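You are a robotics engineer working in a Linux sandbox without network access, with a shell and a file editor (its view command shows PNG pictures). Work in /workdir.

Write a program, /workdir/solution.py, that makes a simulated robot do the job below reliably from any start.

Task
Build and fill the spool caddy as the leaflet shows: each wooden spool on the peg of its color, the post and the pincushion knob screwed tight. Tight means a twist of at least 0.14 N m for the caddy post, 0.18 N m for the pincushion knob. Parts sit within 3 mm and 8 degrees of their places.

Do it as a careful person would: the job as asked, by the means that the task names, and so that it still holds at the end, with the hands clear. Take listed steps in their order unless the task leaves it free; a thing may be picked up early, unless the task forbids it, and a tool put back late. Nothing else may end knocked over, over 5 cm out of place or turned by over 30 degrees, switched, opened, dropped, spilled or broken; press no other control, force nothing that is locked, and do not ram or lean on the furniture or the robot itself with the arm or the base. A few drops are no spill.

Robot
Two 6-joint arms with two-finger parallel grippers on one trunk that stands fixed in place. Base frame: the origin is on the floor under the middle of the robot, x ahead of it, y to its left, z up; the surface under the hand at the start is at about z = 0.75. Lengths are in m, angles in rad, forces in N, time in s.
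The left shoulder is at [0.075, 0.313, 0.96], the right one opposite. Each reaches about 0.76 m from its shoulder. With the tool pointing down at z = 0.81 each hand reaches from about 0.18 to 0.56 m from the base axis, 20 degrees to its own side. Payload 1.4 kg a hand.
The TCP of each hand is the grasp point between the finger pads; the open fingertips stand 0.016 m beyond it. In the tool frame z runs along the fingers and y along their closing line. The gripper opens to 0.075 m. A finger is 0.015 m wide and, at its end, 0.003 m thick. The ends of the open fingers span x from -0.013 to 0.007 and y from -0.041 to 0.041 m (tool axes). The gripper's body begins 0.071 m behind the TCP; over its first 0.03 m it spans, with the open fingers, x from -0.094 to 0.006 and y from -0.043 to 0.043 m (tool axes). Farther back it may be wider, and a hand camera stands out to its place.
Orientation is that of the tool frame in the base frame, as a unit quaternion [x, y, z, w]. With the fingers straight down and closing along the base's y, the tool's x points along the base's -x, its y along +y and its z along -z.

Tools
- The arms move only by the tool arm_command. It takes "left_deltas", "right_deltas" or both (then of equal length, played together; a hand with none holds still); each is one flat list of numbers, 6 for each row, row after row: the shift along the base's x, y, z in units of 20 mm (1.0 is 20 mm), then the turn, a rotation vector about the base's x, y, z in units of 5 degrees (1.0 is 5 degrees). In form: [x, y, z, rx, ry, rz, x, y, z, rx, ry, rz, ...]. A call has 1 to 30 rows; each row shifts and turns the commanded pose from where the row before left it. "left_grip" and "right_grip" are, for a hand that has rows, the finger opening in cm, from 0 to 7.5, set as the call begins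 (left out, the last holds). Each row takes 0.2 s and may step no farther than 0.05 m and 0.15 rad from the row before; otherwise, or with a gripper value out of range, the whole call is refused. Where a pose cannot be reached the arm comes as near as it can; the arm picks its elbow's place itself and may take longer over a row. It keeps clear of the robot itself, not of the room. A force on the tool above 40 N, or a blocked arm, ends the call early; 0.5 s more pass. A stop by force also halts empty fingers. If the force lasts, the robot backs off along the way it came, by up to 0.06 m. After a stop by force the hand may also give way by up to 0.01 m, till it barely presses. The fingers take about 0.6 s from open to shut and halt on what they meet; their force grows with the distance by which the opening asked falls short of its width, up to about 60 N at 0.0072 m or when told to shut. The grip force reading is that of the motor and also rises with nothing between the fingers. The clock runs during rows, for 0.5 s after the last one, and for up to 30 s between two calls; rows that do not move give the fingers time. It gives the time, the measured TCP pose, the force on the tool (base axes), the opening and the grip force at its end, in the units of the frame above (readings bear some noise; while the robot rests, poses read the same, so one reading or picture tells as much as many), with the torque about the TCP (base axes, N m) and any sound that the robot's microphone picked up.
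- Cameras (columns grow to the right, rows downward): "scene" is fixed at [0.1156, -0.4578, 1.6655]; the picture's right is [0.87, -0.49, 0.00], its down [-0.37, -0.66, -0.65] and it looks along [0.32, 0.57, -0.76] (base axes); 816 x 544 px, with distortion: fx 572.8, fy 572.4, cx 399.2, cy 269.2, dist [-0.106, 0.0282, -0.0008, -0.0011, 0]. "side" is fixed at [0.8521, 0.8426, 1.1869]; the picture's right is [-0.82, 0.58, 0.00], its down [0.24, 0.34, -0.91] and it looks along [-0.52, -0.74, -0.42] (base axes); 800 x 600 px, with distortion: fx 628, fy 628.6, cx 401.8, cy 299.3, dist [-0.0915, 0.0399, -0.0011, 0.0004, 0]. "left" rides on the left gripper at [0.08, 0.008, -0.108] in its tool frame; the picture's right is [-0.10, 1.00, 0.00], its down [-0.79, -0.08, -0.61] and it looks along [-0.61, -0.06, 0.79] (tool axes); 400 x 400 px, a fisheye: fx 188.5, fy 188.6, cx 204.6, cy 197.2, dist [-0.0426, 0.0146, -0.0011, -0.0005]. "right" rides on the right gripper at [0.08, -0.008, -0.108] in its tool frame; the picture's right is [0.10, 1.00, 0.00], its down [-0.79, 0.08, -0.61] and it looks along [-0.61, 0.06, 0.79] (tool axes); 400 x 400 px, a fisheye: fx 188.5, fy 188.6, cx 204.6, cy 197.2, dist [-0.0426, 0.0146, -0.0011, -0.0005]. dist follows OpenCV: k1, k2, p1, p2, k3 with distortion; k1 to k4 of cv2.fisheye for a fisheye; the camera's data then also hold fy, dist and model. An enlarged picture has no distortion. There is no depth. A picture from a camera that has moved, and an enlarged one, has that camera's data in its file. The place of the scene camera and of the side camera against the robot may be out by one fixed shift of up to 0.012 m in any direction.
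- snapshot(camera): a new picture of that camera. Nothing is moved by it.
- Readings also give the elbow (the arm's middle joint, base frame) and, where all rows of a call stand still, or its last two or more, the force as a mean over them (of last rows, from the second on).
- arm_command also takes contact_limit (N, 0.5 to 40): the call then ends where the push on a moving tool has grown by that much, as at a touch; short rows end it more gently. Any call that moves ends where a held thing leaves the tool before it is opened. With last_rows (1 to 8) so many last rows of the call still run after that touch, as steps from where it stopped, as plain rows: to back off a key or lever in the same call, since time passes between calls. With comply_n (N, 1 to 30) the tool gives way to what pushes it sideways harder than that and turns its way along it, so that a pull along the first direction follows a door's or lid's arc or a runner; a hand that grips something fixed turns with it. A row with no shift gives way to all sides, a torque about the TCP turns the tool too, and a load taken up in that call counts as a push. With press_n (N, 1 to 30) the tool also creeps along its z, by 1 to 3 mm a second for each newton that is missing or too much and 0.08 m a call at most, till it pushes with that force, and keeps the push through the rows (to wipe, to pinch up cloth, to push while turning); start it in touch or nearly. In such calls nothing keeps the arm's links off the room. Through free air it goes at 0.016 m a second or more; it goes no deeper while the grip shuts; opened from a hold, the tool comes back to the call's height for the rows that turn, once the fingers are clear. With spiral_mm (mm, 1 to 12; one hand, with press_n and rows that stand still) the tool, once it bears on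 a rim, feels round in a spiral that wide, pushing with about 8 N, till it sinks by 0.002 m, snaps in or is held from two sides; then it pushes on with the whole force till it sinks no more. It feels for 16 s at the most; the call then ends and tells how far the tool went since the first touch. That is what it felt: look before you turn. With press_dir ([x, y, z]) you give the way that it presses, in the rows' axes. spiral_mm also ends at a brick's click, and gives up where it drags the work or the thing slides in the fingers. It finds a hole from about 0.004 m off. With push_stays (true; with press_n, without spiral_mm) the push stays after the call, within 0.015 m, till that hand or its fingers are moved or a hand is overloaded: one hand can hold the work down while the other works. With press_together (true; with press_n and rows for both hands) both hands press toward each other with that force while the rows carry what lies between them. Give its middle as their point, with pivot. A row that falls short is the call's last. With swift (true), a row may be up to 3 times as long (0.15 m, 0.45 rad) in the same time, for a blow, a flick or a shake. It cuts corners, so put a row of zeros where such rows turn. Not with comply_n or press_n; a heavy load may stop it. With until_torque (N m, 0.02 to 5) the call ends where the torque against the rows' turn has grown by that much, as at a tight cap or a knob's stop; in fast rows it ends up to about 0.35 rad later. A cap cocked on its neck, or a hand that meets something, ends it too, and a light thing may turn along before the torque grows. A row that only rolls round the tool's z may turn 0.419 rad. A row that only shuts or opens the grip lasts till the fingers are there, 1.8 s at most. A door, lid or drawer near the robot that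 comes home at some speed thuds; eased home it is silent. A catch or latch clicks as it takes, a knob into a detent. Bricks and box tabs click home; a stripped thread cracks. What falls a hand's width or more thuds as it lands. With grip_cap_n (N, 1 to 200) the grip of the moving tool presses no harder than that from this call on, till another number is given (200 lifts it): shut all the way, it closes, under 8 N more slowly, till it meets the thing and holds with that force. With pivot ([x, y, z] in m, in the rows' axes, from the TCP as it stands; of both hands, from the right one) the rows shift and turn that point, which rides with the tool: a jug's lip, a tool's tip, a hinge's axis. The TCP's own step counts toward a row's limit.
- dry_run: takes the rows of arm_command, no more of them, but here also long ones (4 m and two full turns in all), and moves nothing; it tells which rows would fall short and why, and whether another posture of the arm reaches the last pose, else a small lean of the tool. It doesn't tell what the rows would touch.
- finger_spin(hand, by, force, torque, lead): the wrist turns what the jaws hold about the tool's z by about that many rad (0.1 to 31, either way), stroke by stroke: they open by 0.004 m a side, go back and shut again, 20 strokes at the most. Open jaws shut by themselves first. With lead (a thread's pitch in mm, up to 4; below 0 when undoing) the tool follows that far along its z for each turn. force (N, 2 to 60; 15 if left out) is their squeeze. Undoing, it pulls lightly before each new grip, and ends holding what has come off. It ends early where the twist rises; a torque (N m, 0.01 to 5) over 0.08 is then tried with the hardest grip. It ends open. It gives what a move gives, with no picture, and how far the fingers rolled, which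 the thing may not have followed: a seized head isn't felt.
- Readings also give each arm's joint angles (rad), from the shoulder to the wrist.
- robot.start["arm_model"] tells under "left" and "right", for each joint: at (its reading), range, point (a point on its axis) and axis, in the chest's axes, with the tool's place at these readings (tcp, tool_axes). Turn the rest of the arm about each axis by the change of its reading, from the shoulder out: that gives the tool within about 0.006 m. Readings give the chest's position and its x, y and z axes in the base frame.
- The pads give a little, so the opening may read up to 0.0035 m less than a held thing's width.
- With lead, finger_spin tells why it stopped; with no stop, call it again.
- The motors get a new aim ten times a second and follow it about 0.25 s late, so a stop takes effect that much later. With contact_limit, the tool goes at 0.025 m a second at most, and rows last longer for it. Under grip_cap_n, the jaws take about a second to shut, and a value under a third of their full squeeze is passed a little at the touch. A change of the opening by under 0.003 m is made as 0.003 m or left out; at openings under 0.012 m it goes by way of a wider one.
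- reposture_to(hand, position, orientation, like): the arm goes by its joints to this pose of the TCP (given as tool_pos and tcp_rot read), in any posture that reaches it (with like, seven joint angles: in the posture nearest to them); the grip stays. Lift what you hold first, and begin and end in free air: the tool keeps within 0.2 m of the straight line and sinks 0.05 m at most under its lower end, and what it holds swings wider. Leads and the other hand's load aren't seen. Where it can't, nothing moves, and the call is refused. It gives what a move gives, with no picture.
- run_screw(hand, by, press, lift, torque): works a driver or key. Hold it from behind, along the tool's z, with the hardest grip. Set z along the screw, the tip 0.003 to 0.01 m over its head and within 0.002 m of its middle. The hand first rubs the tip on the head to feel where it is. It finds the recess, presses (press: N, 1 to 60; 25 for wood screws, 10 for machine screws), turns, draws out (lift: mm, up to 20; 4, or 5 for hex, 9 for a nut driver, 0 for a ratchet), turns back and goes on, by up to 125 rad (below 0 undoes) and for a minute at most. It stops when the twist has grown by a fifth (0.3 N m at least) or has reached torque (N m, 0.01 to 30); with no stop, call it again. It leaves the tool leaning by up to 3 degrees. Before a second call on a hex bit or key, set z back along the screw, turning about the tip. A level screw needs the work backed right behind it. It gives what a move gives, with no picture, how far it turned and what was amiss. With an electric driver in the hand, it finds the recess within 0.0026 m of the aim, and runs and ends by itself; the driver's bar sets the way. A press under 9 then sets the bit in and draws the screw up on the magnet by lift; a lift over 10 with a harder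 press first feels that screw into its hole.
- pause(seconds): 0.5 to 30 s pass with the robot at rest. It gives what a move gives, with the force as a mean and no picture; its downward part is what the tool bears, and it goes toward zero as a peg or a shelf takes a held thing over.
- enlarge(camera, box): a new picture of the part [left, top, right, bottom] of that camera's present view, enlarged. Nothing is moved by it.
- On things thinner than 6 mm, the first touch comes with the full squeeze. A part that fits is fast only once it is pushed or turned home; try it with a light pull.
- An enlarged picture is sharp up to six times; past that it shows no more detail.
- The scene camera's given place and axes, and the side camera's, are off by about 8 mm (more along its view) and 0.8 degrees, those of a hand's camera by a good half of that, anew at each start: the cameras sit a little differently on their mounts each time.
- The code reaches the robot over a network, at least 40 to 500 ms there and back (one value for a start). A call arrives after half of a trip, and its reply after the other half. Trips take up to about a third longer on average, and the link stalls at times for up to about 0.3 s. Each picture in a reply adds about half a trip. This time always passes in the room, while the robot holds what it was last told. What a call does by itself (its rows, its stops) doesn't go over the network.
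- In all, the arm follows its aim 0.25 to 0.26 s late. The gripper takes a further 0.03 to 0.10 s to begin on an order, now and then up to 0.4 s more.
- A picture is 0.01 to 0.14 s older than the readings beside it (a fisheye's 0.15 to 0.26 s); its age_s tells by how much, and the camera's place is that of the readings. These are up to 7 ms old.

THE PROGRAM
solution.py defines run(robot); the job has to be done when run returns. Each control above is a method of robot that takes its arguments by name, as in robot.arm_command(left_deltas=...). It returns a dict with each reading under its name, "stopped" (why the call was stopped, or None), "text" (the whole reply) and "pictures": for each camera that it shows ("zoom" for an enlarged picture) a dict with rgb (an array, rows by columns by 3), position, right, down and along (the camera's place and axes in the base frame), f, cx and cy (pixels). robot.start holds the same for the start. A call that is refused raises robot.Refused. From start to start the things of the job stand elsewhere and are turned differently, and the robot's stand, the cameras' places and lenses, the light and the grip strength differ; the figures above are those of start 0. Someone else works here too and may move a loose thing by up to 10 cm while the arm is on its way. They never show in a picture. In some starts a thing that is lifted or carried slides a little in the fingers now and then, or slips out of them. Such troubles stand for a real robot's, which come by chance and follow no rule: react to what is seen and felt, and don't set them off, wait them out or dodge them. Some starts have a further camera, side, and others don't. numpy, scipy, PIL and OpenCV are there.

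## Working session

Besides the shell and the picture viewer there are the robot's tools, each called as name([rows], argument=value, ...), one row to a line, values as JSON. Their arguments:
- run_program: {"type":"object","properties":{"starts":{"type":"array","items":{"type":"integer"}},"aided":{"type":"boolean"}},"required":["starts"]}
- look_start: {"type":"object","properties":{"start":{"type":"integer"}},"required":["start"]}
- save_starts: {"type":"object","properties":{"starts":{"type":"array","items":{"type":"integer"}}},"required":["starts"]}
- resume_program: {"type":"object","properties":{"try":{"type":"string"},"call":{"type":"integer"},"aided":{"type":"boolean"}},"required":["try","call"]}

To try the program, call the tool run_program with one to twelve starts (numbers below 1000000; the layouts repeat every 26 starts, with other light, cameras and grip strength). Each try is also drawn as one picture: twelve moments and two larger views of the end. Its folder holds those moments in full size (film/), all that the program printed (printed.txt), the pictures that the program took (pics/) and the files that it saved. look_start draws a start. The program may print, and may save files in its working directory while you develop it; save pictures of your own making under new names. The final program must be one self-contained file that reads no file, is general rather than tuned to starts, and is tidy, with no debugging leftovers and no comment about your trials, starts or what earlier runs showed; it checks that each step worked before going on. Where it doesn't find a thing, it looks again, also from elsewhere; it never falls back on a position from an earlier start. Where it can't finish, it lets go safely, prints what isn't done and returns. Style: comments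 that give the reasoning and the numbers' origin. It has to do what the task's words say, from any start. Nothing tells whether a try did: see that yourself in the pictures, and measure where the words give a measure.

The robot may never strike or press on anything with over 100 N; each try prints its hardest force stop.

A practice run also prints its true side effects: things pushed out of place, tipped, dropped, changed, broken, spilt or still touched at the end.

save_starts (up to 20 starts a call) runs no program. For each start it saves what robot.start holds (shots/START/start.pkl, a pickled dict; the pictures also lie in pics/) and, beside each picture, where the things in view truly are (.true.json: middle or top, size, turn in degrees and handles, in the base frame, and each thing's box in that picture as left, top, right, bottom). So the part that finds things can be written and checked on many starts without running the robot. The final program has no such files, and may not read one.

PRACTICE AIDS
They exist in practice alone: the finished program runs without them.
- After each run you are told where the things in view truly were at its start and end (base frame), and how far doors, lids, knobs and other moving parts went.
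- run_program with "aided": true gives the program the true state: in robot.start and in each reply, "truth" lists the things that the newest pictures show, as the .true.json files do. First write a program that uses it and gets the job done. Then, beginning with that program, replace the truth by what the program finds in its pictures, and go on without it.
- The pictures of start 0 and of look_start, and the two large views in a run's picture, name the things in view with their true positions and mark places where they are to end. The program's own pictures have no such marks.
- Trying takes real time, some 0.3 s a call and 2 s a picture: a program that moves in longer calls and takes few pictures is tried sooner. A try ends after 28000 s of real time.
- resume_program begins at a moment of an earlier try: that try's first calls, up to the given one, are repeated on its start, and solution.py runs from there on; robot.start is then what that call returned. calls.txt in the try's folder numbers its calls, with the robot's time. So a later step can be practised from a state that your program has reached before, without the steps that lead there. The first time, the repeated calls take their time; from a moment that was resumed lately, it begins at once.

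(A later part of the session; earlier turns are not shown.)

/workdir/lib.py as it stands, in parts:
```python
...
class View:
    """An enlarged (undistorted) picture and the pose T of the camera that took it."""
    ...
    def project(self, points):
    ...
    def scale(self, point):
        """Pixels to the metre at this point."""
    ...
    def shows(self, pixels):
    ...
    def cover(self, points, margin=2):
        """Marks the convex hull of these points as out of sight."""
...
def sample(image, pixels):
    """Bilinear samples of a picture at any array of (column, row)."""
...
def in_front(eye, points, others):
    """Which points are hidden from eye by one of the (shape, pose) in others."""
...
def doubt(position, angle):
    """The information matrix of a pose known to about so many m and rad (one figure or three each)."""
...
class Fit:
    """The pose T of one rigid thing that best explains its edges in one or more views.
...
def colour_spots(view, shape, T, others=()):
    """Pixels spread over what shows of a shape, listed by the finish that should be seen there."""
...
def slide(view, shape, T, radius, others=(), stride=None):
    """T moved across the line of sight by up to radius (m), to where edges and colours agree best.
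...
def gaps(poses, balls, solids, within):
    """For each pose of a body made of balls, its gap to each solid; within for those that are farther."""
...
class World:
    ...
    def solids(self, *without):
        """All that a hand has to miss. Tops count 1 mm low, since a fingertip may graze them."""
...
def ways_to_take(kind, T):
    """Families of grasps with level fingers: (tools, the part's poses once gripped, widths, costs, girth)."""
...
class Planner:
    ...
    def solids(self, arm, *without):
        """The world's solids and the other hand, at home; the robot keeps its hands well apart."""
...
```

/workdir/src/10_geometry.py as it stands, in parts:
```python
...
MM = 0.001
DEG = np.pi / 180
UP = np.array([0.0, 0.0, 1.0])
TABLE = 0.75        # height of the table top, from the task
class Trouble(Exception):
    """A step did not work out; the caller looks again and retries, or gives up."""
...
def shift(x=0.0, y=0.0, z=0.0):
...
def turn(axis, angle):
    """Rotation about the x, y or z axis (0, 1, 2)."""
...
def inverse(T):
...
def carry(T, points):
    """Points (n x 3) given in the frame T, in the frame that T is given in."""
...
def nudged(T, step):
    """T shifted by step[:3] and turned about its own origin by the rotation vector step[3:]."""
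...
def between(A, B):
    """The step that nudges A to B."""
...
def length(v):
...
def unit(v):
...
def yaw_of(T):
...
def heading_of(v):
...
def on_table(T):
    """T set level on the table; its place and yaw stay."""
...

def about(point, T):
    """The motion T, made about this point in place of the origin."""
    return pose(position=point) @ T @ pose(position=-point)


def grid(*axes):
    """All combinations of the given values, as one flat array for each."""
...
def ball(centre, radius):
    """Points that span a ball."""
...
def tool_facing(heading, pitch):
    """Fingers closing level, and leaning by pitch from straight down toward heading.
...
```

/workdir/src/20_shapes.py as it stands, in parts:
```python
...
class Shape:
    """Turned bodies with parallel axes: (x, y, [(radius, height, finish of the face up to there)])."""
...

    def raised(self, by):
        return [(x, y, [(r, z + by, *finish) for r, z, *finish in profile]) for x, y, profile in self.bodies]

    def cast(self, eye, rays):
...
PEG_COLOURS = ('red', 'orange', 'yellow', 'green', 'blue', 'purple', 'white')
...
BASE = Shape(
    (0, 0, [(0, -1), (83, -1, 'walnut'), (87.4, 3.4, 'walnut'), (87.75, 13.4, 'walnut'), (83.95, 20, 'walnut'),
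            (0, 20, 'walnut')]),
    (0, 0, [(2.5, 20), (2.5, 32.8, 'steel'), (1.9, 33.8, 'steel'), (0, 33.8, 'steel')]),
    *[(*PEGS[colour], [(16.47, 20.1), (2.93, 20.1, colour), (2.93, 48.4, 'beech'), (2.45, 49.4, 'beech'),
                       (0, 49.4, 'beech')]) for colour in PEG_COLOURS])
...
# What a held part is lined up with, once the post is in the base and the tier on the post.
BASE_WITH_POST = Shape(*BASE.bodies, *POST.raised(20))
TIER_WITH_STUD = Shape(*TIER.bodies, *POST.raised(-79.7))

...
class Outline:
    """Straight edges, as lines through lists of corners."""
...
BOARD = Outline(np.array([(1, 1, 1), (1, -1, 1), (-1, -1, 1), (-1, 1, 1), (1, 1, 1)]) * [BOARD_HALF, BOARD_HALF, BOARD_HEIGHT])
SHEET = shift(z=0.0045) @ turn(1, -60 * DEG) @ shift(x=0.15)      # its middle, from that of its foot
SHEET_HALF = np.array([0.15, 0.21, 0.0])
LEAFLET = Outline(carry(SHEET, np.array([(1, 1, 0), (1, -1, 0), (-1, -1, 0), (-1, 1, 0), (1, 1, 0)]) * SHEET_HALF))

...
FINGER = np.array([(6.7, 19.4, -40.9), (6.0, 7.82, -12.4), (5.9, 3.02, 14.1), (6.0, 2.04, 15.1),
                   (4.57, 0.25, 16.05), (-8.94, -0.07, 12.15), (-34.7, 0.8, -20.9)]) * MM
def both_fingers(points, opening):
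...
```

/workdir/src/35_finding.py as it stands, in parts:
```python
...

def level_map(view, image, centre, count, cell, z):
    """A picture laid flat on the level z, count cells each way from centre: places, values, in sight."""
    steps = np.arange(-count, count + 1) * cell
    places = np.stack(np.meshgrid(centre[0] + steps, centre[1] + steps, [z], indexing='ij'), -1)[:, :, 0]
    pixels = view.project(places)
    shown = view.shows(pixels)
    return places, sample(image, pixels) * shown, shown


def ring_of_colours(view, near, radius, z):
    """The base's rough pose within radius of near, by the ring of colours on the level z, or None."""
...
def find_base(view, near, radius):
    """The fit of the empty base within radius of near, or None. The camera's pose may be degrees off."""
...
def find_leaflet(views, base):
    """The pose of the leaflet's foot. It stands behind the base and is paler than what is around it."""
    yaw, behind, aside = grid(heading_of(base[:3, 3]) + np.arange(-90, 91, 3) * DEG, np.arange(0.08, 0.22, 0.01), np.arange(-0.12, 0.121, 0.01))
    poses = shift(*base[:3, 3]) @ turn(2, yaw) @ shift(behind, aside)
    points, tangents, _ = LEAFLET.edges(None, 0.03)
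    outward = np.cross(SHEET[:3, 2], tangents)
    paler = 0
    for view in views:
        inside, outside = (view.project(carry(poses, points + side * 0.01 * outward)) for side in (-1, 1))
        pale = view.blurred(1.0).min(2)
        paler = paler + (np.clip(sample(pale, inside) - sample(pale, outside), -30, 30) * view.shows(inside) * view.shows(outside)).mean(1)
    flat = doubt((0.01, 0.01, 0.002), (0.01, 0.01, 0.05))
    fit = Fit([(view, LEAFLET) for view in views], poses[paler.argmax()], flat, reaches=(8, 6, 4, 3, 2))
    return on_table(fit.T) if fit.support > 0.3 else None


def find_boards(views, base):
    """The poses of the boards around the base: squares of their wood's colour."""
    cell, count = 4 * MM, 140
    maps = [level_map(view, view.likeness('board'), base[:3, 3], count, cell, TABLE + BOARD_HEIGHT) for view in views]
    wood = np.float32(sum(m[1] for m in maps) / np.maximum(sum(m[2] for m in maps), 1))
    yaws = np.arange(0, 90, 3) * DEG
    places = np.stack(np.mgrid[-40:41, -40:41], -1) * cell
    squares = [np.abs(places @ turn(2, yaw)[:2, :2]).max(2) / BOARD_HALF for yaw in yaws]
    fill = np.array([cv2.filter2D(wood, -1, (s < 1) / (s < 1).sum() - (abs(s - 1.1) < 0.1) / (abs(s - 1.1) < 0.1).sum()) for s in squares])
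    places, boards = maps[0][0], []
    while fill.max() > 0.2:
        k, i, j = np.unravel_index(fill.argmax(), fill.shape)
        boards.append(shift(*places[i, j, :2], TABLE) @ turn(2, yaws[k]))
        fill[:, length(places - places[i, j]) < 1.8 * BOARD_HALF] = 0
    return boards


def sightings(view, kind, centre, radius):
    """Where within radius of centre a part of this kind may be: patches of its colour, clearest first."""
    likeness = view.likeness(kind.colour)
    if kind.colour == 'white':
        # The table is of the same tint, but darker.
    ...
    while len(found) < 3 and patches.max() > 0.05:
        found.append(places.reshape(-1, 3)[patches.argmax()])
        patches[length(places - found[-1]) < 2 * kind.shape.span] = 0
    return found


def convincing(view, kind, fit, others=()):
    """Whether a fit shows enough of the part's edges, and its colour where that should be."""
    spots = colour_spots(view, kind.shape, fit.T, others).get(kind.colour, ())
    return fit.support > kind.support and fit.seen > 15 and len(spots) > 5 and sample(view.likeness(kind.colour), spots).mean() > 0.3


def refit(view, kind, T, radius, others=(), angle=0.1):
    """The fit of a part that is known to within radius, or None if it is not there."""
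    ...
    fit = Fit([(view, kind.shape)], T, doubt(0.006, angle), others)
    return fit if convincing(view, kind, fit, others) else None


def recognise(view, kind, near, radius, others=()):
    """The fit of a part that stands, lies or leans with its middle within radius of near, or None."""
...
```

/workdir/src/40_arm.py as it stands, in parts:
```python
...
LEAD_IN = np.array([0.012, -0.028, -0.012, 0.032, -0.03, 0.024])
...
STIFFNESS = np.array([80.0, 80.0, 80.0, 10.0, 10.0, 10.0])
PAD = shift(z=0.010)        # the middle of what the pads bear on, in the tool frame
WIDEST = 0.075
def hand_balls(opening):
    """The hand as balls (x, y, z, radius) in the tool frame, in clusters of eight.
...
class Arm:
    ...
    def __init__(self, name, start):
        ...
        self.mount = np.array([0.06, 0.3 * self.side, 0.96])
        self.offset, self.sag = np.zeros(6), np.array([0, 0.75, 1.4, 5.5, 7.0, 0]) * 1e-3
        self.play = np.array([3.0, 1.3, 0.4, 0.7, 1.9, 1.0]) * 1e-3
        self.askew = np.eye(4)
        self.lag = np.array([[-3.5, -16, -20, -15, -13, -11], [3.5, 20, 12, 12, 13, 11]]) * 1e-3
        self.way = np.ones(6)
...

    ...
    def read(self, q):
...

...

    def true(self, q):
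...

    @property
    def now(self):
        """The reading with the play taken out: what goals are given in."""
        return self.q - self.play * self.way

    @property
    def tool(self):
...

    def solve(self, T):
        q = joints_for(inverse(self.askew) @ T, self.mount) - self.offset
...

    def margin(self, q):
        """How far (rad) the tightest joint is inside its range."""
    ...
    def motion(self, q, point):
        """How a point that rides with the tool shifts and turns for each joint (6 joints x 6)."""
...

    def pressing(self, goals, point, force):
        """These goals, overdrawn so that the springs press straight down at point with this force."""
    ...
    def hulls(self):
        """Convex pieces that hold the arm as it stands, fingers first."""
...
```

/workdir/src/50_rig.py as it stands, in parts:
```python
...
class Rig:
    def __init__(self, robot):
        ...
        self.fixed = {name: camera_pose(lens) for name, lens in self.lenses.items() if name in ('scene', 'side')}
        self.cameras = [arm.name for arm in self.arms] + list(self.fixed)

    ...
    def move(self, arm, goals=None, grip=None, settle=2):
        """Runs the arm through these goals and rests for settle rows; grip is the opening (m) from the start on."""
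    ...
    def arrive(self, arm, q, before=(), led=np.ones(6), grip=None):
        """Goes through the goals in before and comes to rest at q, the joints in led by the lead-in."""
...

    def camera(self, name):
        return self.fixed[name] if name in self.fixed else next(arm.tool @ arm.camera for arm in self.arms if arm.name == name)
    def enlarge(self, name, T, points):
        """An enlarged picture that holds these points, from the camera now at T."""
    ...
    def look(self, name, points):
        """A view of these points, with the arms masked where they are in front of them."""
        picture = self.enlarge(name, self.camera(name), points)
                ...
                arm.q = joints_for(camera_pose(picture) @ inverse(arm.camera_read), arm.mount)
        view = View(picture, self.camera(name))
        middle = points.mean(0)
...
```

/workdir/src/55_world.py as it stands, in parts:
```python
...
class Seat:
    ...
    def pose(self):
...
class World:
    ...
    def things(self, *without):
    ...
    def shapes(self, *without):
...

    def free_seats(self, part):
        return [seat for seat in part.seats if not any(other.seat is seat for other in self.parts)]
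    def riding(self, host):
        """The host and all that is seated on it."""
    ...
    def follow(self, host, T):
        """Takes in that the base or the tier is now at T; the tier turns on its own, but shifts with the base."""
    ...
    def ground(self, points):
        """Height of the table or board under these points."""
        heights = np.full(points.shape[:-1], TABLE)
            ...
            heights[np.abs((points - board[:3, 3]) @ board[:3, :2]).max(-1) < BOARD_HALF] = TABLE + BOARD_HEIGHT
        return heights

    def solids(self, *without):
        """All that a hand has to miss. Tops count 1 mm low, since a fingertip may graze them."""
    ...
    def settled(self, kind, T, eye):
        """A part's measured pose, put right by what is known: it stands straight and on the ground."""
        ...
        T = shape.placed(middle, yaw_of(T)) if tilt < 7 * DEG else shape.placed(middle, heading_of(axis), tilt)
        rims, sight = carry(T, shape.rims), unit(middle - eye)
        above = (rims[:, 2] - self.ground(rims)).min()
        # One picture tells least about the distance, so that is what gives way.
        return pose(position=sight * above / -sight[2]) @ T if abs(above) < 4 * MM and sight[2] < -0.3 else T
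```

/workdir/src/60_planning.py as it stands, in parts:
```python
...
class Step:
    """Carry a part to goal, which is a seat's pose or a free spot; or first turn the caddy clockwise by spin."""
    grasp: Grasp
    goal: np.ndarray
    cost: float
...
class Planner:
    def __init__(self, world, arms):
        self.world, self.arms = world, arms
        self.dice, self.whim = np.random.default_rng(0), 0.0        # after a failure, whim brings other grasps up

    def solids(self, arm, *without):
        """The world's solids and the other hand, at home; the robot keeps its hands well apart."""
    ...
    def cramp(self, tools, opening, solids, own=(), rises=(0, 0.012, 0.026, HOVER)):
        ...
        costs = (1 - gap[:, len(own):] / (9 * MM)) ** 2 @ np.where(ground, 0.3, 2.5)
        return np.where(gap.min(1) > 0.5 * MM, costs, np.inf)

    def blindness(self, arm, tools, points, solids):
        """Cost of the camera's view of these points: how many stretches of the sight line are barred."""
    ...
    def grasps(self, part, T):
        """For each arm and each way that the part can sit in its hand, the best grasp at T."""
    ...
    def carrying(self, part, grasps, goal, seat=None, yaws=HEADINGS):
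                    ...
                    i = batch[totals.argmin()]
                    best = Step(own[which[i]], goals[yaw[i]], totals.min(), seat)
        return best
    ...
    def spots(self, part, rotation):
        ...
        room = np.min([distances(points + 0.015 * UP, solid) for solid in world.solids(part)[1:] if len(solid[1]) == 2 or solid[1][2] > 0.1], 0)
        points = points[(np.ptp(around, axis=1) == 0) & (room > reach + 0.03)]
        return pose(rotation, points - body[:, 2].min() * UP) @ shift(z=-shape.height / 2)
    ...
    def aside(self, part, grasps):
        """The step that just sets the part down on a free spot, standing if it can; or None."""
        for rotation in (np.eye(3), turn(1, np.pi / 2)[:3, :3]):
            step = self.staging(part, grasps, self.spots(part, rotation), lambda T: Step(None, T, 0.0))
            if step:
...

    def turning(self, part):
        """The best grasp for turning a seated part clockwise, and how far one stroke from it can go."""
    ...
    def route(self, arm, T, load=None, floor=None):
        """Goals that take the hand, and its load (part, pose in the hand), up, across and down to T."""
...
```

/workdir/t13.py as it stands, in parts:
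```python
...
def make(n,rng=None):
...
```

```bash
cd /workdir && cat > t15.py <<'E'
from t13 import *
w,arms=make(4); P=Planner(w,arms)
for p in w.parts[:9]: p.seat=p.seats[0]; p.T=p.seat.pose
k=w.knob; print(len(w.boards))
a=arms[1]
for tools,g,wd,c,gi in ways_to_take(k.kind,k.T):
    m=a.margin(a.solve(tools)); ok=np.nonzero(m>0.0)[0]
    gp=gaps(tools[ok],hand_balls(0.06),P.solids(a,k),0.02)
    for n in np.argsort(-gp.min(1))[:6]:
        i=ok[n];print(a.name,m[i].round(3),np.degrees(np.arctan2(np.hypot(*tools[i,:2,2]),-tools[i,2,2])).round(),c[i],a.solve(tools[i]).round(2),{j:round(float(x)*1000,1) for j,x in enumerate(gp[n]) if x<0.01})
E
OMP_NUM_THREADS=1 python3 t15.py
```

```text
1
right 0.099 62.0 1.5 [-0.    1.4  -0.92  0.05  0.46 -0.27] {0: -1.3, 5: 4.3}
right 0.274 62.0 1.5 [ 0.04  1.32 -0.75 -0.09  0.28 -0.15] {0: -1.3, 5: -3.9}
right 0.202 60.0 1.5 [ 0.04  1.34 -0.82 -0.    0.27 -0.16] {0: 3.7, 5: -5.0}
right 0.111 58.0 1.5 [ 0.04  1.37 -0.91  0.09  0.26 -0.17] {0: 8.7, 5: -6.1}
right 0.178 64.0 1.5 [-0.01  1.37 -0.84 -0.04  0.47 -0.25] {0: -6.3, 5: 5.6}
right 0.335 64.0 1.5 [ 0.03  1.3  -0.68 -0.17  0.28 -0.14] {0: -6.3, 5: -2.9}
```

View /workdir/shots/4/pics/000_scene.png

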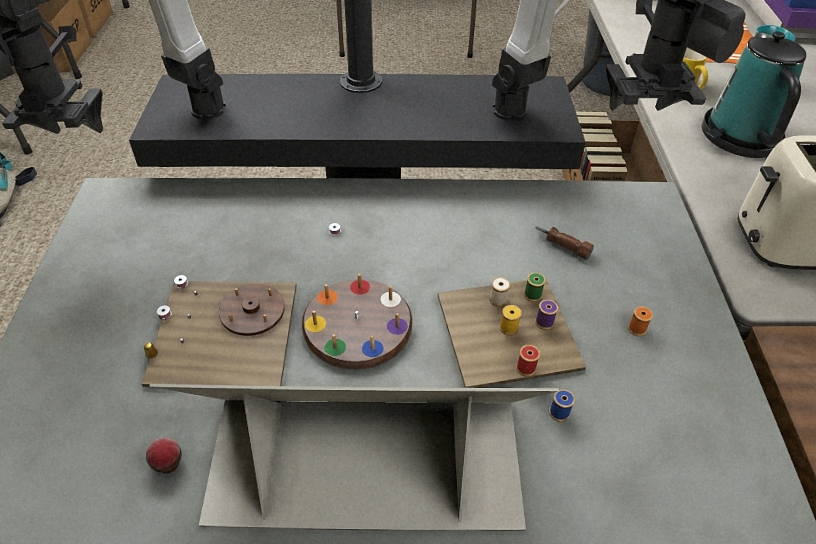

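```bash
cd /workdir && python3 - <<'E'
def sub(p, *pairs):
    s=open(p).read()
    for a,b in pairs:
        assert s.count(a)==1,(p,a,s.count(a))
        s=s.replace(a,b)
    open(p,'w').write(s)
sub('src/10_geometry.py',
("def about(point, T):", '''def lowered(T, eye, by):
    """T moved along the line of sight from eye till it is lower by so much."""
    sight = T[:3, 3] - eye
    return pose(position=sight * by / max(-sight[2], 0.01)) @ T


def about(point, T):'''))
sub('src/20_shapes.py',
('''    def raised(self, by):
        return [(x, y, [(r, z + by, *finish) for r, z, *finish in profile]) for x, y, profile in self.bodies]
''','''    def around(self, T, margin):
        """Points that span the shape and a margin."""
        return ball(self.middle(T), self.span + margin)

    def moved(self, dx, dy, dz):
        """Its bodies, shifted (mm), to be built into another shape."""
        return [(x + dx, y + dy, [(r, z + dz, *finish) for r, z, *finish in profile]) for x, y, profile in self.bodies]
'''),("POST.raised(20)","POST.moved(0, 0, 20)"),("POST.raised(-79.7)","POST.moved(0, 0, -79.7)"))
sub('src/35_finding.py',
('''        boards.append(shift(*places[i, j, :2], TABLE) @ turn(2, yaws[k]))
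''','''        guess = shift(*places[i, j, :2], TABLE) @ turn(2, yaws[k])
        boards.append(on_table(Fit([(view, BOARD) for view in views], guess, LEVEL, reaches=(5, 3, 2)).T))
'''),
('''    flat = doubt((0.01, 0.01, 0.002), (0.01, 0.01, 0.05))
    fit = Fit([(view, LEAFLET) for view in views], poses[paler.argmax()], flat, reaches=(8, 6, 4, 3, 2))''',
'''    fit = Fit([(view, LEAFLET) for view in views], poses[paler.argmax()], LEVEL, reaches=(8, 6, 4, 3, 2))'''),
("def level_map(view,", '''LEVEL = doubt((0.01, 0.01, 0.002), (0.005, 0.005, 0.05))      # what is known of a thing that stands on the table


def level_map(view,'''),
('''may be: patches of its colour, clearest first."""''','''may be: patches of its colour, as (clearness, place)."""'''),
('''        found.append(places.reshape(-1, 3)[patches.argmax()])
        patches[length(places - found[-1]) < 2 * kind.shape.span] = 0''',
'''        found.append((patches.max(), places.reshape(-1, 3)[patches.argmax()]))
        patches[length(places - found[-1][1]) < 2 * kind.shape.span] = 0'''),
('''def convincing(view, kind, fit, others=()):
    """Whether a fit shows enough of the part's edges, and its colour where that should be."""
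    spots = colour_spots(view, kind.shape, fit.T, others).get(kind.colour, ())
    return fit.support > kind.support and fit.seen > 15 and len(spots) > 5 and sample(view.likeness(kind.colour), spots).mean() > 0.3
''','''def coloured(view, shape, T, finishes, others=()):
    """Whether these finishes show where the shape at T should have them."""
    spots = colour_spots(view, shape, T, others)
    likeness = np.hstack([[]] + [sample(view.likeness(finish), spots[finish]) for finish in finishes if finish in spots])
    return len(likeness) > 5 and likeness.mean() > 0.3
'''),
("    return fit if convincing(view, kind, fit, others) else None\n",
"    return fit if fit.support > kind.support and fit.seen > 15 and coloured(view, kind.shape, fit.T, [kind.colour], others) else None\n"))
open('src/35_finding.py','a').write('''

def refit_held(view, kind, T, tool, others=()):
    """The fit of a held part, or None. It may have slid in the fingers, or swung about the line between them."""
    fits = [refit(view, kind, T, 5 * MM, others)]
    if not fits[0] or fits[0].support < kind.support + 0.15:
        swung = tool @ PAD @ turn(1, np.arange(-90, 91, 7.5) * DEG) @ inverse(tool @ PAD) @ T
        T, _ = max((slide(view, kind.shape, T, 0.012, others, stride=3) for T in swung), key=lambda trial: trial[1])
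        fits.append(refit(view, kind, T, 2 * MM, others))
    return max(filter(None, fits), key=lambda fit: fit.support, default=None)


def register(view, shape, T, radius, others=()):
    """Corrects the view's pose so that it shows the shape at T. Gives that correction, or None if it is not there."""
    before = view.T
    view.T = T @ inverse(slide(view, shape, T, radius, others)[0]) @ view.T
    fit = Fit([(view, shape)], T, doubt(0.005, (0.012, 0.012, 0.03)), others)
    view.T = T @ inverse(fit.T) @ view.T
    return view.T @ inverse(before) if fit.support > 0.35 and fit.seen > 50 else None
''')
sub('src/40_arm.py',
('''    def pressing(self, goals''','''    def share(self, point, step, free, exact):
        """Changes of the free joints that come nearest to this step of a riding point, each part as exact as given."""
        effect = self.motion(self.now, point).T * free / exact[:, None]
        return np.linalg.solve(effect.T @ effect + np.eye(6) / 0.04 ** 2, effect.T @ (step / exact))

    def pressing(self, goals'''),
('''    def solve(self, T):''','''    @property
    def holding(self):
        """Whether something keeps the fingers from where they were told to go."""
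        return self.opening > self.grip + 0.0025

    def solve(self, T):'''))
s=open('src/40_arm.py').read().rstrip('\n')+'\n'; open('src/40_arm.py','w').write(s)
s=open('src/50_rig.py').read(); a=s.index("        view = View(picture, self.camera(name))")
s=s[:a]+'''        return self.masked(name, picture, points.mean(0))

    def masked(self, name, picture, point):
        """A view from the camera as it now stands, with the arms masked where they are in front of point."""
        view = View(picture, self.camera(name))
        for arm in self.arms:
            for piece in arm.hulls()[:2] if arm.name == name else arm.hulls():
                depths = (piece - view.eye) @ view.T[:3, 2]
                if arm.name == name:
                    view.cover(piece, 3)
                elif depths.min() > 0.02 and length(piece - view.eye).min() < length(point - view.eye):
                    view.cover(piece, int(2 * MM * view.scale(point)) + 1)
        return view
'''
s=s.replace('''"""A view of these points, with the arms masked where they are in front of them."""''','''"""An enlarged view of these points."""''')
s=s.replace("self.cameras = [arm.name for arm in self.arms] + list(self.fixed)","self.cameras = [name for name in ('scene', 'left', 'right', 'side') if name in self.lenses]")
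s=s.replace('''    def camera(self, name):''','''    def cameras_from(self, arm):
        """All cameras, this arm's first."""
        return sorted(self.cameras, key=lambda name: name != arm.name)

    def camera(self, name):''')
open('src/50_rig.py','w').write(s)
sub('src/55_world.py',
('''    def free_seats(self, part):''','''    def loose(self, near, radius):
        """The parts not yet seated that are within radius of near, nearest first."""
        parts = sorted((part for part in self.parts if part.T is not None and not part.seat), key=lambda part: length(part.middle - near))
        return [part for part in parts if length(part.middle - near) < radius]

    def caddy(self):
        """The shape of the caddy as far as it is built."""
        parts = self.riding(self.base)
        return Shape(*[body for part in parts for body in part.kind.shape.moved(*(inverse(self.base.T) @ part.T)[:3, 3] / MM)])

    def free_seats(self, part):'''),
('''    @property
    def done(self):''','''    @property
    def middle(self):
        return self.kind.shape.middle(self.T)

    @property
    def done(self):'''),
('''        """Height of the table or board under these points."""''','''        """Height of the table, board or base under these points."""'''),
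('''        return heights

''','''        heights[length((points - self.base.T[:3, 3])[..., :2]) < 0.084] = TABLE + 0.02
        return heights

'''),
('''        rims, sight = carry(T, shape.rims), unit(middle - eye)
        above = (rims[:, 2] - self.ground(rims)).min()
        # One picture tells least about the distance, so that is what gives way.
        return pose(position=sight * above / -sight[2]) @ T if abs(above) < 4 * MM and sight[2] < -0.3 else T
''','''        rims = carry(T, shape.rims)
        for ground in self.ground(rims), self.ground(middle):
            # One picture tells the distance only to 3 or 4 %, so that is what gives way.
            above = (rims[:, 2] - ground).min()
            if abs(above) < 0.04 * (eye - middle)[2]:
                return pose(position=lowered(pose(position=middle), eye, above)[:3, 3] - middle) @ T
        return T
'''))
sub('src/60_planning.py',
('''    grasp: Grasp
    goal: np.ndarray''','''    part: Thing
    grasp: Grasp
    goal: np.ndarray'''),
("Step(own[which[i]], goals","Step(part, own[which[i]], goals"),
("lambda T: Step(None, T, 0.0)","lambda T: Step(part, None, T, 0.0)"),
('''        self.dice, self.whim = np.random.default_rng(0), 0.0        # after a failure, whim brings other grasps up
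''','''        self.dice, self.whim = np.random.default_rng(0), 0.0        # after a failure, whim brings other grasps up
        self.slack = 0.0        # the hand's balls are generous; where nothing else works they may overlap things by this much
'''),
("        return np.where(gap.min(1) > 0.5 * MM, costs, np.inf)\n","        gap[:, len(own):] += self.slack\n        return np.where(gap.min(1) > 0.5 * MM, costs, np.inf)\n"),
("        points = points[(np.ptp(around, axis=1) == 0) & (room > reach + 0.03)]","        points = points[(np.ptp(around, axis=1) == 0) & (room > reach + 0.03) & (length(points - part.middle) > 0.05)]"),
('''    def turning(self, part):''','''    def clearing(self, part):
        """The step that takes away a loose part which keeps the hand from this one; or None."""
        others = [(other, other.T) for other in self.world.loose(part.middle, 0.22) if other is not part]
        culprit = None
        for other, _ in others:
            other.T = None
            if self.grasps(part, part.T):
                culprit = other
                break
        for other, T in others:
            other.T = T
        return culprit and self.aside(culprit, self.grasps(culprit, culprit.T))

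    def stands(self, arm, count):
        """Joint settings, as unlike as can be, from which the hand's camera sees the base; the nearest first."""
        middle = self.world.base.T[:3, 3] + 0.02 * UP
        heading, pitch, distance, high, wide = self.dice.uniform(
            [-100 * DEG, -30 * DEG, 0.26, 0.1, -0.3], [100 * DEG, 45 * DEG, 0.48, 0.5, 0.3], (4000, 5)).T
        cameras = tool_facing(heading_of(middle - arm.mount) + heading, pitch) @ arm.camera
        sight = (cameras[:, :3, :3] @ unit(np.c_[wide, -high, np.ones_like(wide)])[..., None])[..., 0]
        q = arm.solve(pose(cameras[:, :3, :3], middle - distance[:, None] * sight) @ inverse(arm.camera))
        q = q[(arm.margin(q) > 0.05) & (np.abs(q[:, 4:]) < [0.9, 1.5]).all(1)]
        # An arm that is not yet calibrated may be 3 cm off, and parts that are not yet found may stand 12 cm tall.
        tools, solids = arm.true(q), self.solids(arm, self.world.base) + [(shift(z=TABLE), (2.0, 2.0, 0.085))]
        q = q[(gaps(tools, hand_balls(WIDEST), solids, 0.06).min(1) == 0.06) & (self.blindness(arm, tools, middle, solids[:-1]) == 0)]
        if len(q) < count:
            raise Trouble(f'the {arm.name} hand has no room to look round')
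        chosen = [q[np.abs(q - q.mean(0)).sum(1).argmin()]]
        while len(chosen) < count:
            chosen.append(q[length((q[:, None] - chosen) * [2, 1.5, 1.5, 1, 1, 0.5]).min(1).argmax()])
        ordered = [arm.goal]
        while chosen:
            ordered.append(chosen.pop(int(np.abs(chosen - ordered[-1]).max(1).argmin())))
        return ordered[1:]

    def turning(self, part):'''))
E
cat > src/45_calibration.py <<'E'


def place_camera(arm, views):
    """Finds the camera's true place on the hand from (view, outline) of the fingers at several openings."""
    guess, _ = slide(*views[-1], np.eye(4), 0.014)
    fit = Fit(views, guess, doubt(0.005, 0.007), reaches=(14, 10, 8, 6, 4, 3, 2, 2))
    if fit.support < 0.4:
        raise Trouble(f'the {arm.name} fingers are not to be made out')
    arm.camera = inverse(fit.T) @ arm.camera_read


def calibrate(arms, sightings, base):
    """Sets the arms' errors such that all sightings of the base agree, and gives its pose.

    For each arm, a sighting holds its joints, their ways, the base's pose from the camera, and a weight.
    """
    sightings = [[np.array(column) for column in zip(*own)] for own in sightings]
    cameras = [arm.camera for arm in arms]
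    # Likely sizes of the unknowns, in mm and mrad.
    size = 1e-3 * np.r_[25, 25, 2, 20, np.tile(np.r_[     # the base: x, y, z, yaw; then for each arm:
        12, 15, 12, 50, 40, 60,             # offsets
        0, 0.4, 0.7, 1.5, 4, 1,             # sag, for each N m
        0.5, 0.7, 0.4, 0.5, 0.6, 0.5,       # play
        0.3, 0.3, 0.3, 5, 5, 5,             # the camera's place, beyond what the fingers showed
        8, 4, 4, 5, 8, 0], 2)]              # the arm's stand, which leans back by about 20 mrad

    def adopt(x):
        x = x * size
        for arm, own, camera in zip(arms, x[4:].reshape(2, 5, 6), cameras):
            arm.offset, arm.sag, arm.play = own[0], USUAL_SAG + own[1], USUAL_PLAY + own[2]
            arm.camera = inverse(nudged(np.eye(4), own[3])) @ camera
            arm.askew = nudged(pose(position=arm.mount) @ turn(1, -0.02), own[4]) @ pose(position=-arm.mount)
        return shift(*(base[:3, 3] + x[:3])) @ turn(2, yaw_of(base) + x[3])

    def misfit(x):
        T = adopt(x)
        errors = [(weight @ between(arm.true(q - arm.play * way) @ arm.camera @ seen, T)[..., None]).ravel()
                  for arm, (q, way, seen, weight) in zip(arms, sightings)]
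        return np.concatenate(errors + [x])

    rough = least_squares(misfit, np.zeros(len(size))).x
    return adopt(least_squares(misfit, rough, loss='soft_l1', f_scale=2.0).x)
E
python3 - <<'E'
p='/workdir/src/40_arm.py'; s=open(p).read()
s=s.replace("""        self.offset, self.sag = np.zeros(6), np.array([0, 0.75, 1.4, 5.5, 7.0, 0]) * 1e-3
        self.play = np.array([3.0, 1.3, 0.4, 0.7, 1.9, 1.0]) * 1e-3
        self.askew = np.eye(4)
""","""        self.offset, self.sag, self.play, self.askew = np.zeros(6), USUAL_SAG, USUAL_PLAY, np.eye(4)
""")
s=s.replace("""PAD = shift(z=0.010) ""","""# How far the links give for each N m and half the play of each gear (rad), as calibration usually finds them.
USUAL_SAG, USUAL_PLAY = np.array([0, 0.75, 1.4, 5.5, 7.0, 0]) * 1e-3, np.array([3.0, 1.3, 0.4, 0.7, 1.9, 1.0]) * 1e-3
PAD = shift(z=0.010) """)
open(p,'w').write(s)
E
cat > src/65_lookout.py <<'E'


# ---------------------------------------------------------------------------------------------
# Keeping the world up to date: the first survey, searching, and checking on what is known.
# ---------------------------------------------------------------------------------------------

# The table within the arms' reach is searched in patches, each enlarged on its own.
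PATCHES, PATCH_HALF = np.stack(grid([0.33, 0.63], [0.0, -0.3, 0.3, -0.58, 0.58], [TABLE]), -1), 0.18


class Lookout:
    def __init__(self, rig, world, planner):
        self.rig, self.world, self.planner = rig, world, planner
        self.mirages = []       # (kind, place) of sightings at which the fingers found nothing

    def go(self, arm, q, load=None, grip=None, floor=None):
        """Brings the arm exactly to the joints q by a clear way."""
        arm.grip = arm.grip if grip is None else grip
        self.rig.arrive(arm, q, self.planner.route(arm, arm.true(q + LEAD_IN), load, floor), grip=grip)

    def park(self, *arms, floor=None):
        for arm in arms:
            if np.abs(arm.goal - arm.home).max() > 0.02:
                self.rig.move(arm, self.planner.route(arm, arm.true(arm.home), floor=floor))

    def screened(self, view, point):
        """The view with the leaflet masked, if that stands between the camera and this point."""
        leaflet = self.world.leaflet
        if leaflet is not None and carry(inverse(leaflet @ SHEET), np.array([view.eye, point]))[:, 2].prod() < 0:
            view.cover(carry(leaflet, LEAFLET.outlines[0]))
        return view

    def look(self, name, points):
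        return self.screened(self.rig.look(name, points), points.mean(0))

    def in_sight(self, name, points, others=()):
        """The share of these points that a camera would show, told without taking a picture."""
        view = self.screened(self.rig.masked(name, self.rig.lenses[name], points.mean(0)), points.mean(0))
        return (view.shows(view.project(points)) & ~in_front(view.eye, points, others)).mean()

    # The first survey.

    def survey(self):
        rig, world = self.rig, self.world
        self.park(*rig.arms)
        self.spot_base()
        self.overview()
        rough = world.base.T
        sightings = [self.watch_base(arm) for arm in rig.arms]
        for name in rig.fixed:
            view, fit = self.sight_base(name)
            if fit and length(view.project(carry(fit.T, BASE.rims)) - view.project(carry(rough, BASE.rims))).mean() > 2 * MM * view.scale(rough[:3, 3]):
                raise Trouble('the base was moved while the arms took their bearings from it')
        world.base.T = on_table(calibrate(rig.arms, sightings, rough))
        self.overview()
        self.search()

    def sight_base(self, name):
        base = self.world.base.T[:3, 3]
        view = self.look(name, ball(base, 0.125))
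        return view, find_base(view, base, 0.07)

    def spot_base(self):
        """Finds the base roughly, anywhere on the table."""
        middle = np.array([0.5, 0.0, TABLE])
        for name in self.rig.cameras:
            self.world.base.T = ring_of_colours(self.rig.look(name, ball(middle, 0.42)), middle, 0.42, TABLE + 0.02)
            if self.world.base.T is not None:
                view, fit = self.sight_base(name)
                if fit:
                    self.world.base.T = on_table(lowered(fit.T, view.eye, fit.T[2, 3] - TABLE))
                    return
        raise Trouble('the caddy base is not to be seen')

    def overview(self):
        """Sets the cameras right by the base, and finds the leaflet and the boards."""
        world, base, views = self.world, self.world.base.T, []
        for name in self.rig.cameras:
            _, fit = self.sight_base(name)
            if fit:
                views.append(self.rig.look(name, ball(base[:3, 3] + 0.05 * UP, 0.42)))
                views[-1].T = base @ inverse(fit.T) @ views[-1].T
                if name in self.rig.fixed:
                    self.rig.fixed[name] = views[-1].T
        world.leaflet = find_leaflet(views, base) if views else None
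        if world.leaflet is None:
            raise Trouble('the leaflet, which the arms have to miss, is not to be made out')
        for view in views:
            view.cover(carry(world.leaflet, LEAFLET.outlines[0]))
        world.boards = find_boards(views, base)

    def watch_base(self, arm):
        """Sightings of the base from nine stands; on the way the camera is shown the fingers."""
        sightings, fingers = [], []
        for i, q in enumerate(self.planner.stands(arm, 9)):
            self.go(arm, q, grip={1: 0.06, 3: 0.02, 5: 0.04}.get(i, WIDEST), floor=TABLE + 0.115)
            if arm.grip < WIDEST:
                points = np.vstack([*both_fingers(FINGER + 0.004 * UP, arm.opening + 0.024), ball(0.017 * UP, 0.022)])
                view = View(self.rig.enlarge(arm.name, arm.camera_read, points), arm.camera_read)
                fingers.append((view, Outline(*both_fingers(FINGER, arm.opening))))
            view, fit = self.sight_base(arm.name)
            if fit:
                # Beyond the picture's own doubt the joints scatter by about half a millimetre.
                spread = np.linalg.inv(fit.information) + np.linalg.inv(doubt(0.5 * MM, 0.002))
                sightings.append((arm.q, arm.way, inverse(view.T) @ fit.T, np.linalg.cholesky(np.linalg.inv(spread)).T))
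        self.park(arm, floor=TABLE + 0.115)
        if len(sightings) < 5:
            raise Trouble(f'the {arm.name} camera does not see the base')
        place_camera(arm, fingers)
        return sightings

    # Loose parts.

    def search(self, names=None, thorough=False):
        """Looks for all parts whose place is not known; a thorough search takes in the top of the caddy."""
        world = self.world
        for name in names or self.rig.cameras:
            kinds, found, tried = dict.fromkeys(part.kind for part in world.parts if part.T is None), [], list(self.mirages)
            for patch in PATCHES if kinds else ():
                points = patch + PATCH_HALF * np.stack(grid([-1, 0, 1], [-1, 0, 1], [0]), -1)
                if self.in_sight(name, points) > 0.2:
                    view = self.look(name, points)
                    # The leaflet's pictures would pass for parts; but real ones may lean on its lowest 5 cm.
                    view.cover(carry(world.leaflet @ SHEET @ shift(x=0.025), SHEET_CORNERS * [5 / 6, 1, 1]))
                    for thing in world.things(*[world.base] * thorough):
                        view.cover(carry(thing.T, thing.kind.shape.rims))
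                    found += [(clearness, kind, place) for kind in kinds for clearness, place in sightings(view, kind, patch, PATCH_HALF)]
            for _, kind, place in sorted(found, key=lambda sighting: -sighting[0]):
                part = next((part for part in world.parts if part.kind is kind and part.T is None), None)
                if part and self.worth_a_look(name, place) and not any(k is kind and length(p - place) < 0.015 for k, p in tried):
                    tried.append((kind, place))
                    view = self.look(name, ball(place, 1.4 * kind.shape.span + 0.02))
                    fit = recognise(view, kind, place, 0.012 + 0.4 * kind.shape.span, world.shapes())
                    if fit:
                        part.T = world.settled(kind, fit.T, view.eye)

    def worth_a_look(self, name, place):
        """Whether a sighting is within reach, and no part that is already known."""
        eye, known = self.rig.camera(name)[:3, 3], self.world.shapes(self.world.base)
        behind = lowered(pose(position=place), eye, place[2] - TABLE)[None, :3, 3]
        reach = min(length((place - arm.mount)[:2]) for arm in self.rig.arms)
        return reach < 0.8 and abs(place[1]) < 0.7 and not in_front(eye, behind, known)[0]

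    def hunt(self, part):
        """Searches till the part is found: from home, then from stands all round the base."""
        self.park(*self.rig.arms)
        for thorough in False, True:
            if part.T is None:
                self.search(thorough=thorough)
        for arm in self.rig.arms:
            for q in self.planner.stands(arm, 4) if part.T is None else ():
                if part.T is None:
                    self.go(arm, q, floor=TABLE + 0.115)
                    self.search([arm.name], thorough=True)
            self.park(arm)
        if part.T is None:
            self.mirages.clear()
            raise Trouble(f'the {part.kind.name} is not to be found')

    def confirm(self, part, names):
        """Measures a part anew with the first of these cameras that shows it. False if it has gone."""
        kind, others, missed = part.kind, self.world.shapes(part), False
        for name in names:
            if self.in_sight(name, carry(part.T, kind.shape.rims), others) > 0.6:
                view = self.look(name, kind.shape.around(part.T, 0.025))
                fit = refit(view, kind, part.T, 0.012, others)
                if not fit or fit.support < kind.support + 0.15:
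                    fit = max(filter(None, [fit, recognise(view, kind, part.middle, 0.025, others)]), key=lambda fit: fit.support, default=None)
                if fit:
                    # A camera that is far off does not improve on what is known, unless the part has moved.
                    T = self.world.settled(kind, fit.T, view.eye)
                    if not part.seat and (length(part.middle - view.eye) < 0.35 or length(kind.shape.middle(T) - part.middle) > 0.008):
                        part.T = T
                    return True
                missed = True
        return not missed

    def review(self, parts, names):
        """Checks on these loose parts, which someone may have moved, and looks for any that have gone."""
        gone = [part for part in parts if not self.confirm(part, names)]
        for part in gone:
            part.T = None
        if gone:
            self.search()

    # The caddy, and parts on their way to it.

    def locate_caddy(self, names, turned=0.0):
        """Measures the caddy anew; it may have been turned clockwise by up to so much, or moved by someone."""
        world, shape = self.world, self.world.caddy()
        for radius, yaws in (0.015, np.arange(12, -13 - turned / DEG, -4)), (0.13, np.arange(0, 360, 8)):
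            for name in sorted(names, key=lambda name: radius > 0.1 and name not in self.rig.fixed):
                base = world.base.T
                if self.in_sight(name, carry(base, BASE.rims)) < 0.4:
                    continue
                view = self.look(name, np.r_[ball(base[:3, 3], 0.09 + radius), base[None, :3, 3] + shape.height * UP])
                for reach, turns in (radius, yaws), (0.012, np.arange(-6, 7, 3)):
                    base, _ = max((slide(view, shape, base @ turn(2, yaw * DEG), reach) for yaw in turns), key=lambda trial: trial[1])
                    base = lowered(base, view.eye, base[2, 3] - TABLE)
                fit = Fit([(view, shape)], base, doubt(0.005, (0.012, 0.012, 0.05)))
                if fit.support > 0.4 and coloured(view, shape, fit.T, PEG_COLOURS[:-1]):
                    world.follow(world.base, fit.T)
                    return
        raise Trouble('the caddy is not to be made out')

    def in_hand(self, arm, part, held):
        """The pose in the tool frame of a part that should be at held."""
        view = self.look(arm.name, part.kind.shape.around(arm.tool @ held, 0.012))
        fit = arm.holding and refit_held(view, part.kind, arm.tool @ held, arm.tool)
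        if not fit:
            raise Trouble(f'the {part.kind.name} is not to be seen in the hand')
        return inverse(arm.tool) @ fit.T

    def gauge(self, arm, part, seat, held=None):
        """The part's pose measured against its host, and its pose in the hand if it is held; None if it is not there.

        Part and host are seen in the same pictures, so the arm's errors drop out. The hand's camera is
        weak on distance; cameras that look from other sides make up for that.
        """
        world, host, kind = self.world, seat.host, part.kind
        shape = TIER_WITH_STUD if host is world.tier else BASE if part is world.post else BASE_WITH_POST
        others = world.shapes(part, host, world.post)
        T = seat.pose if held is None else arm.tool @ held
        points = np.r_[kind.shape.around(T, 0.008), ball(seat.pose[:3, 3] + seat.peg * UP, 0.045), ball(host.T[:3, 3], 0.045)]
        view = self.look(arm.name, points)
        T = seat.pose if held is None else arm.tool @ held
        correction = register(view, shape, host.T, 0.012, others + [(kind.shape, T)])
        if correction is None:
            raise Trouble(f'the {host.kind.name} is not where it was')
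        tool, around = correction @ arm.tool, others + [(shape, host.T)]
        fit = refit(view, kind, part.T, 4 * MM, around) if held is None else refit_held(view, kind, tool @ held, tool, around)
        if not fit:
            return None, None
        sights = [(view, kind.shape)]
        for name in self.rig.cameras_from(arm)[1:] if held is not None else ():
            if self.in_sight(name, carry(fit.T, kind.shape.rims), others) > 0.3 and self.in_sight(name, carry(host.T, shape.rims)) > 0.3:
                view = self.look(name, np.r_[points, host.kind.shape.around(host.T, 0.0)])
                if register(view, shape, host.T, 0.008, others + [(kind.shape, fit.T)]) is not None:
                    sights.append((view, kind.shape))
        T = Fit(sights, fit.T, doubt(0.003, 0.06), around, reaches=(4, 3, 2, 2)).T
        relative = inverse(host.T) @ T
        world.follow(host, inverse(correction) @ host.T)
        return host.T @ relative, inverse(tool) @ T
E
python3 - <<'E'
p='/workdir/src/20_shapes.py'; s=open(p).read()
s=s.replace("LEAFLET = Outline(carry(SHEET, np.array([(1, 1, 0), (1, -1, 0), (-1, -1, 0), (-1, 1, 0), (1, 1, 0)]) * SHEET_HALF))",
"SHEET_CORNERS = np.array([(1, 1, 0), (1, -1, 0), (-1, -1, 0), (-1, 1, 0), (1, 1, 0)]) * SHEET_HALF\nLEAFLET = Outline(carry(SHEET, SHEET_CORNERS))")
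open(p,'w').write(s)
E
python3 build.py && python3 -c "import lib"
```

```text
1751 lines
```

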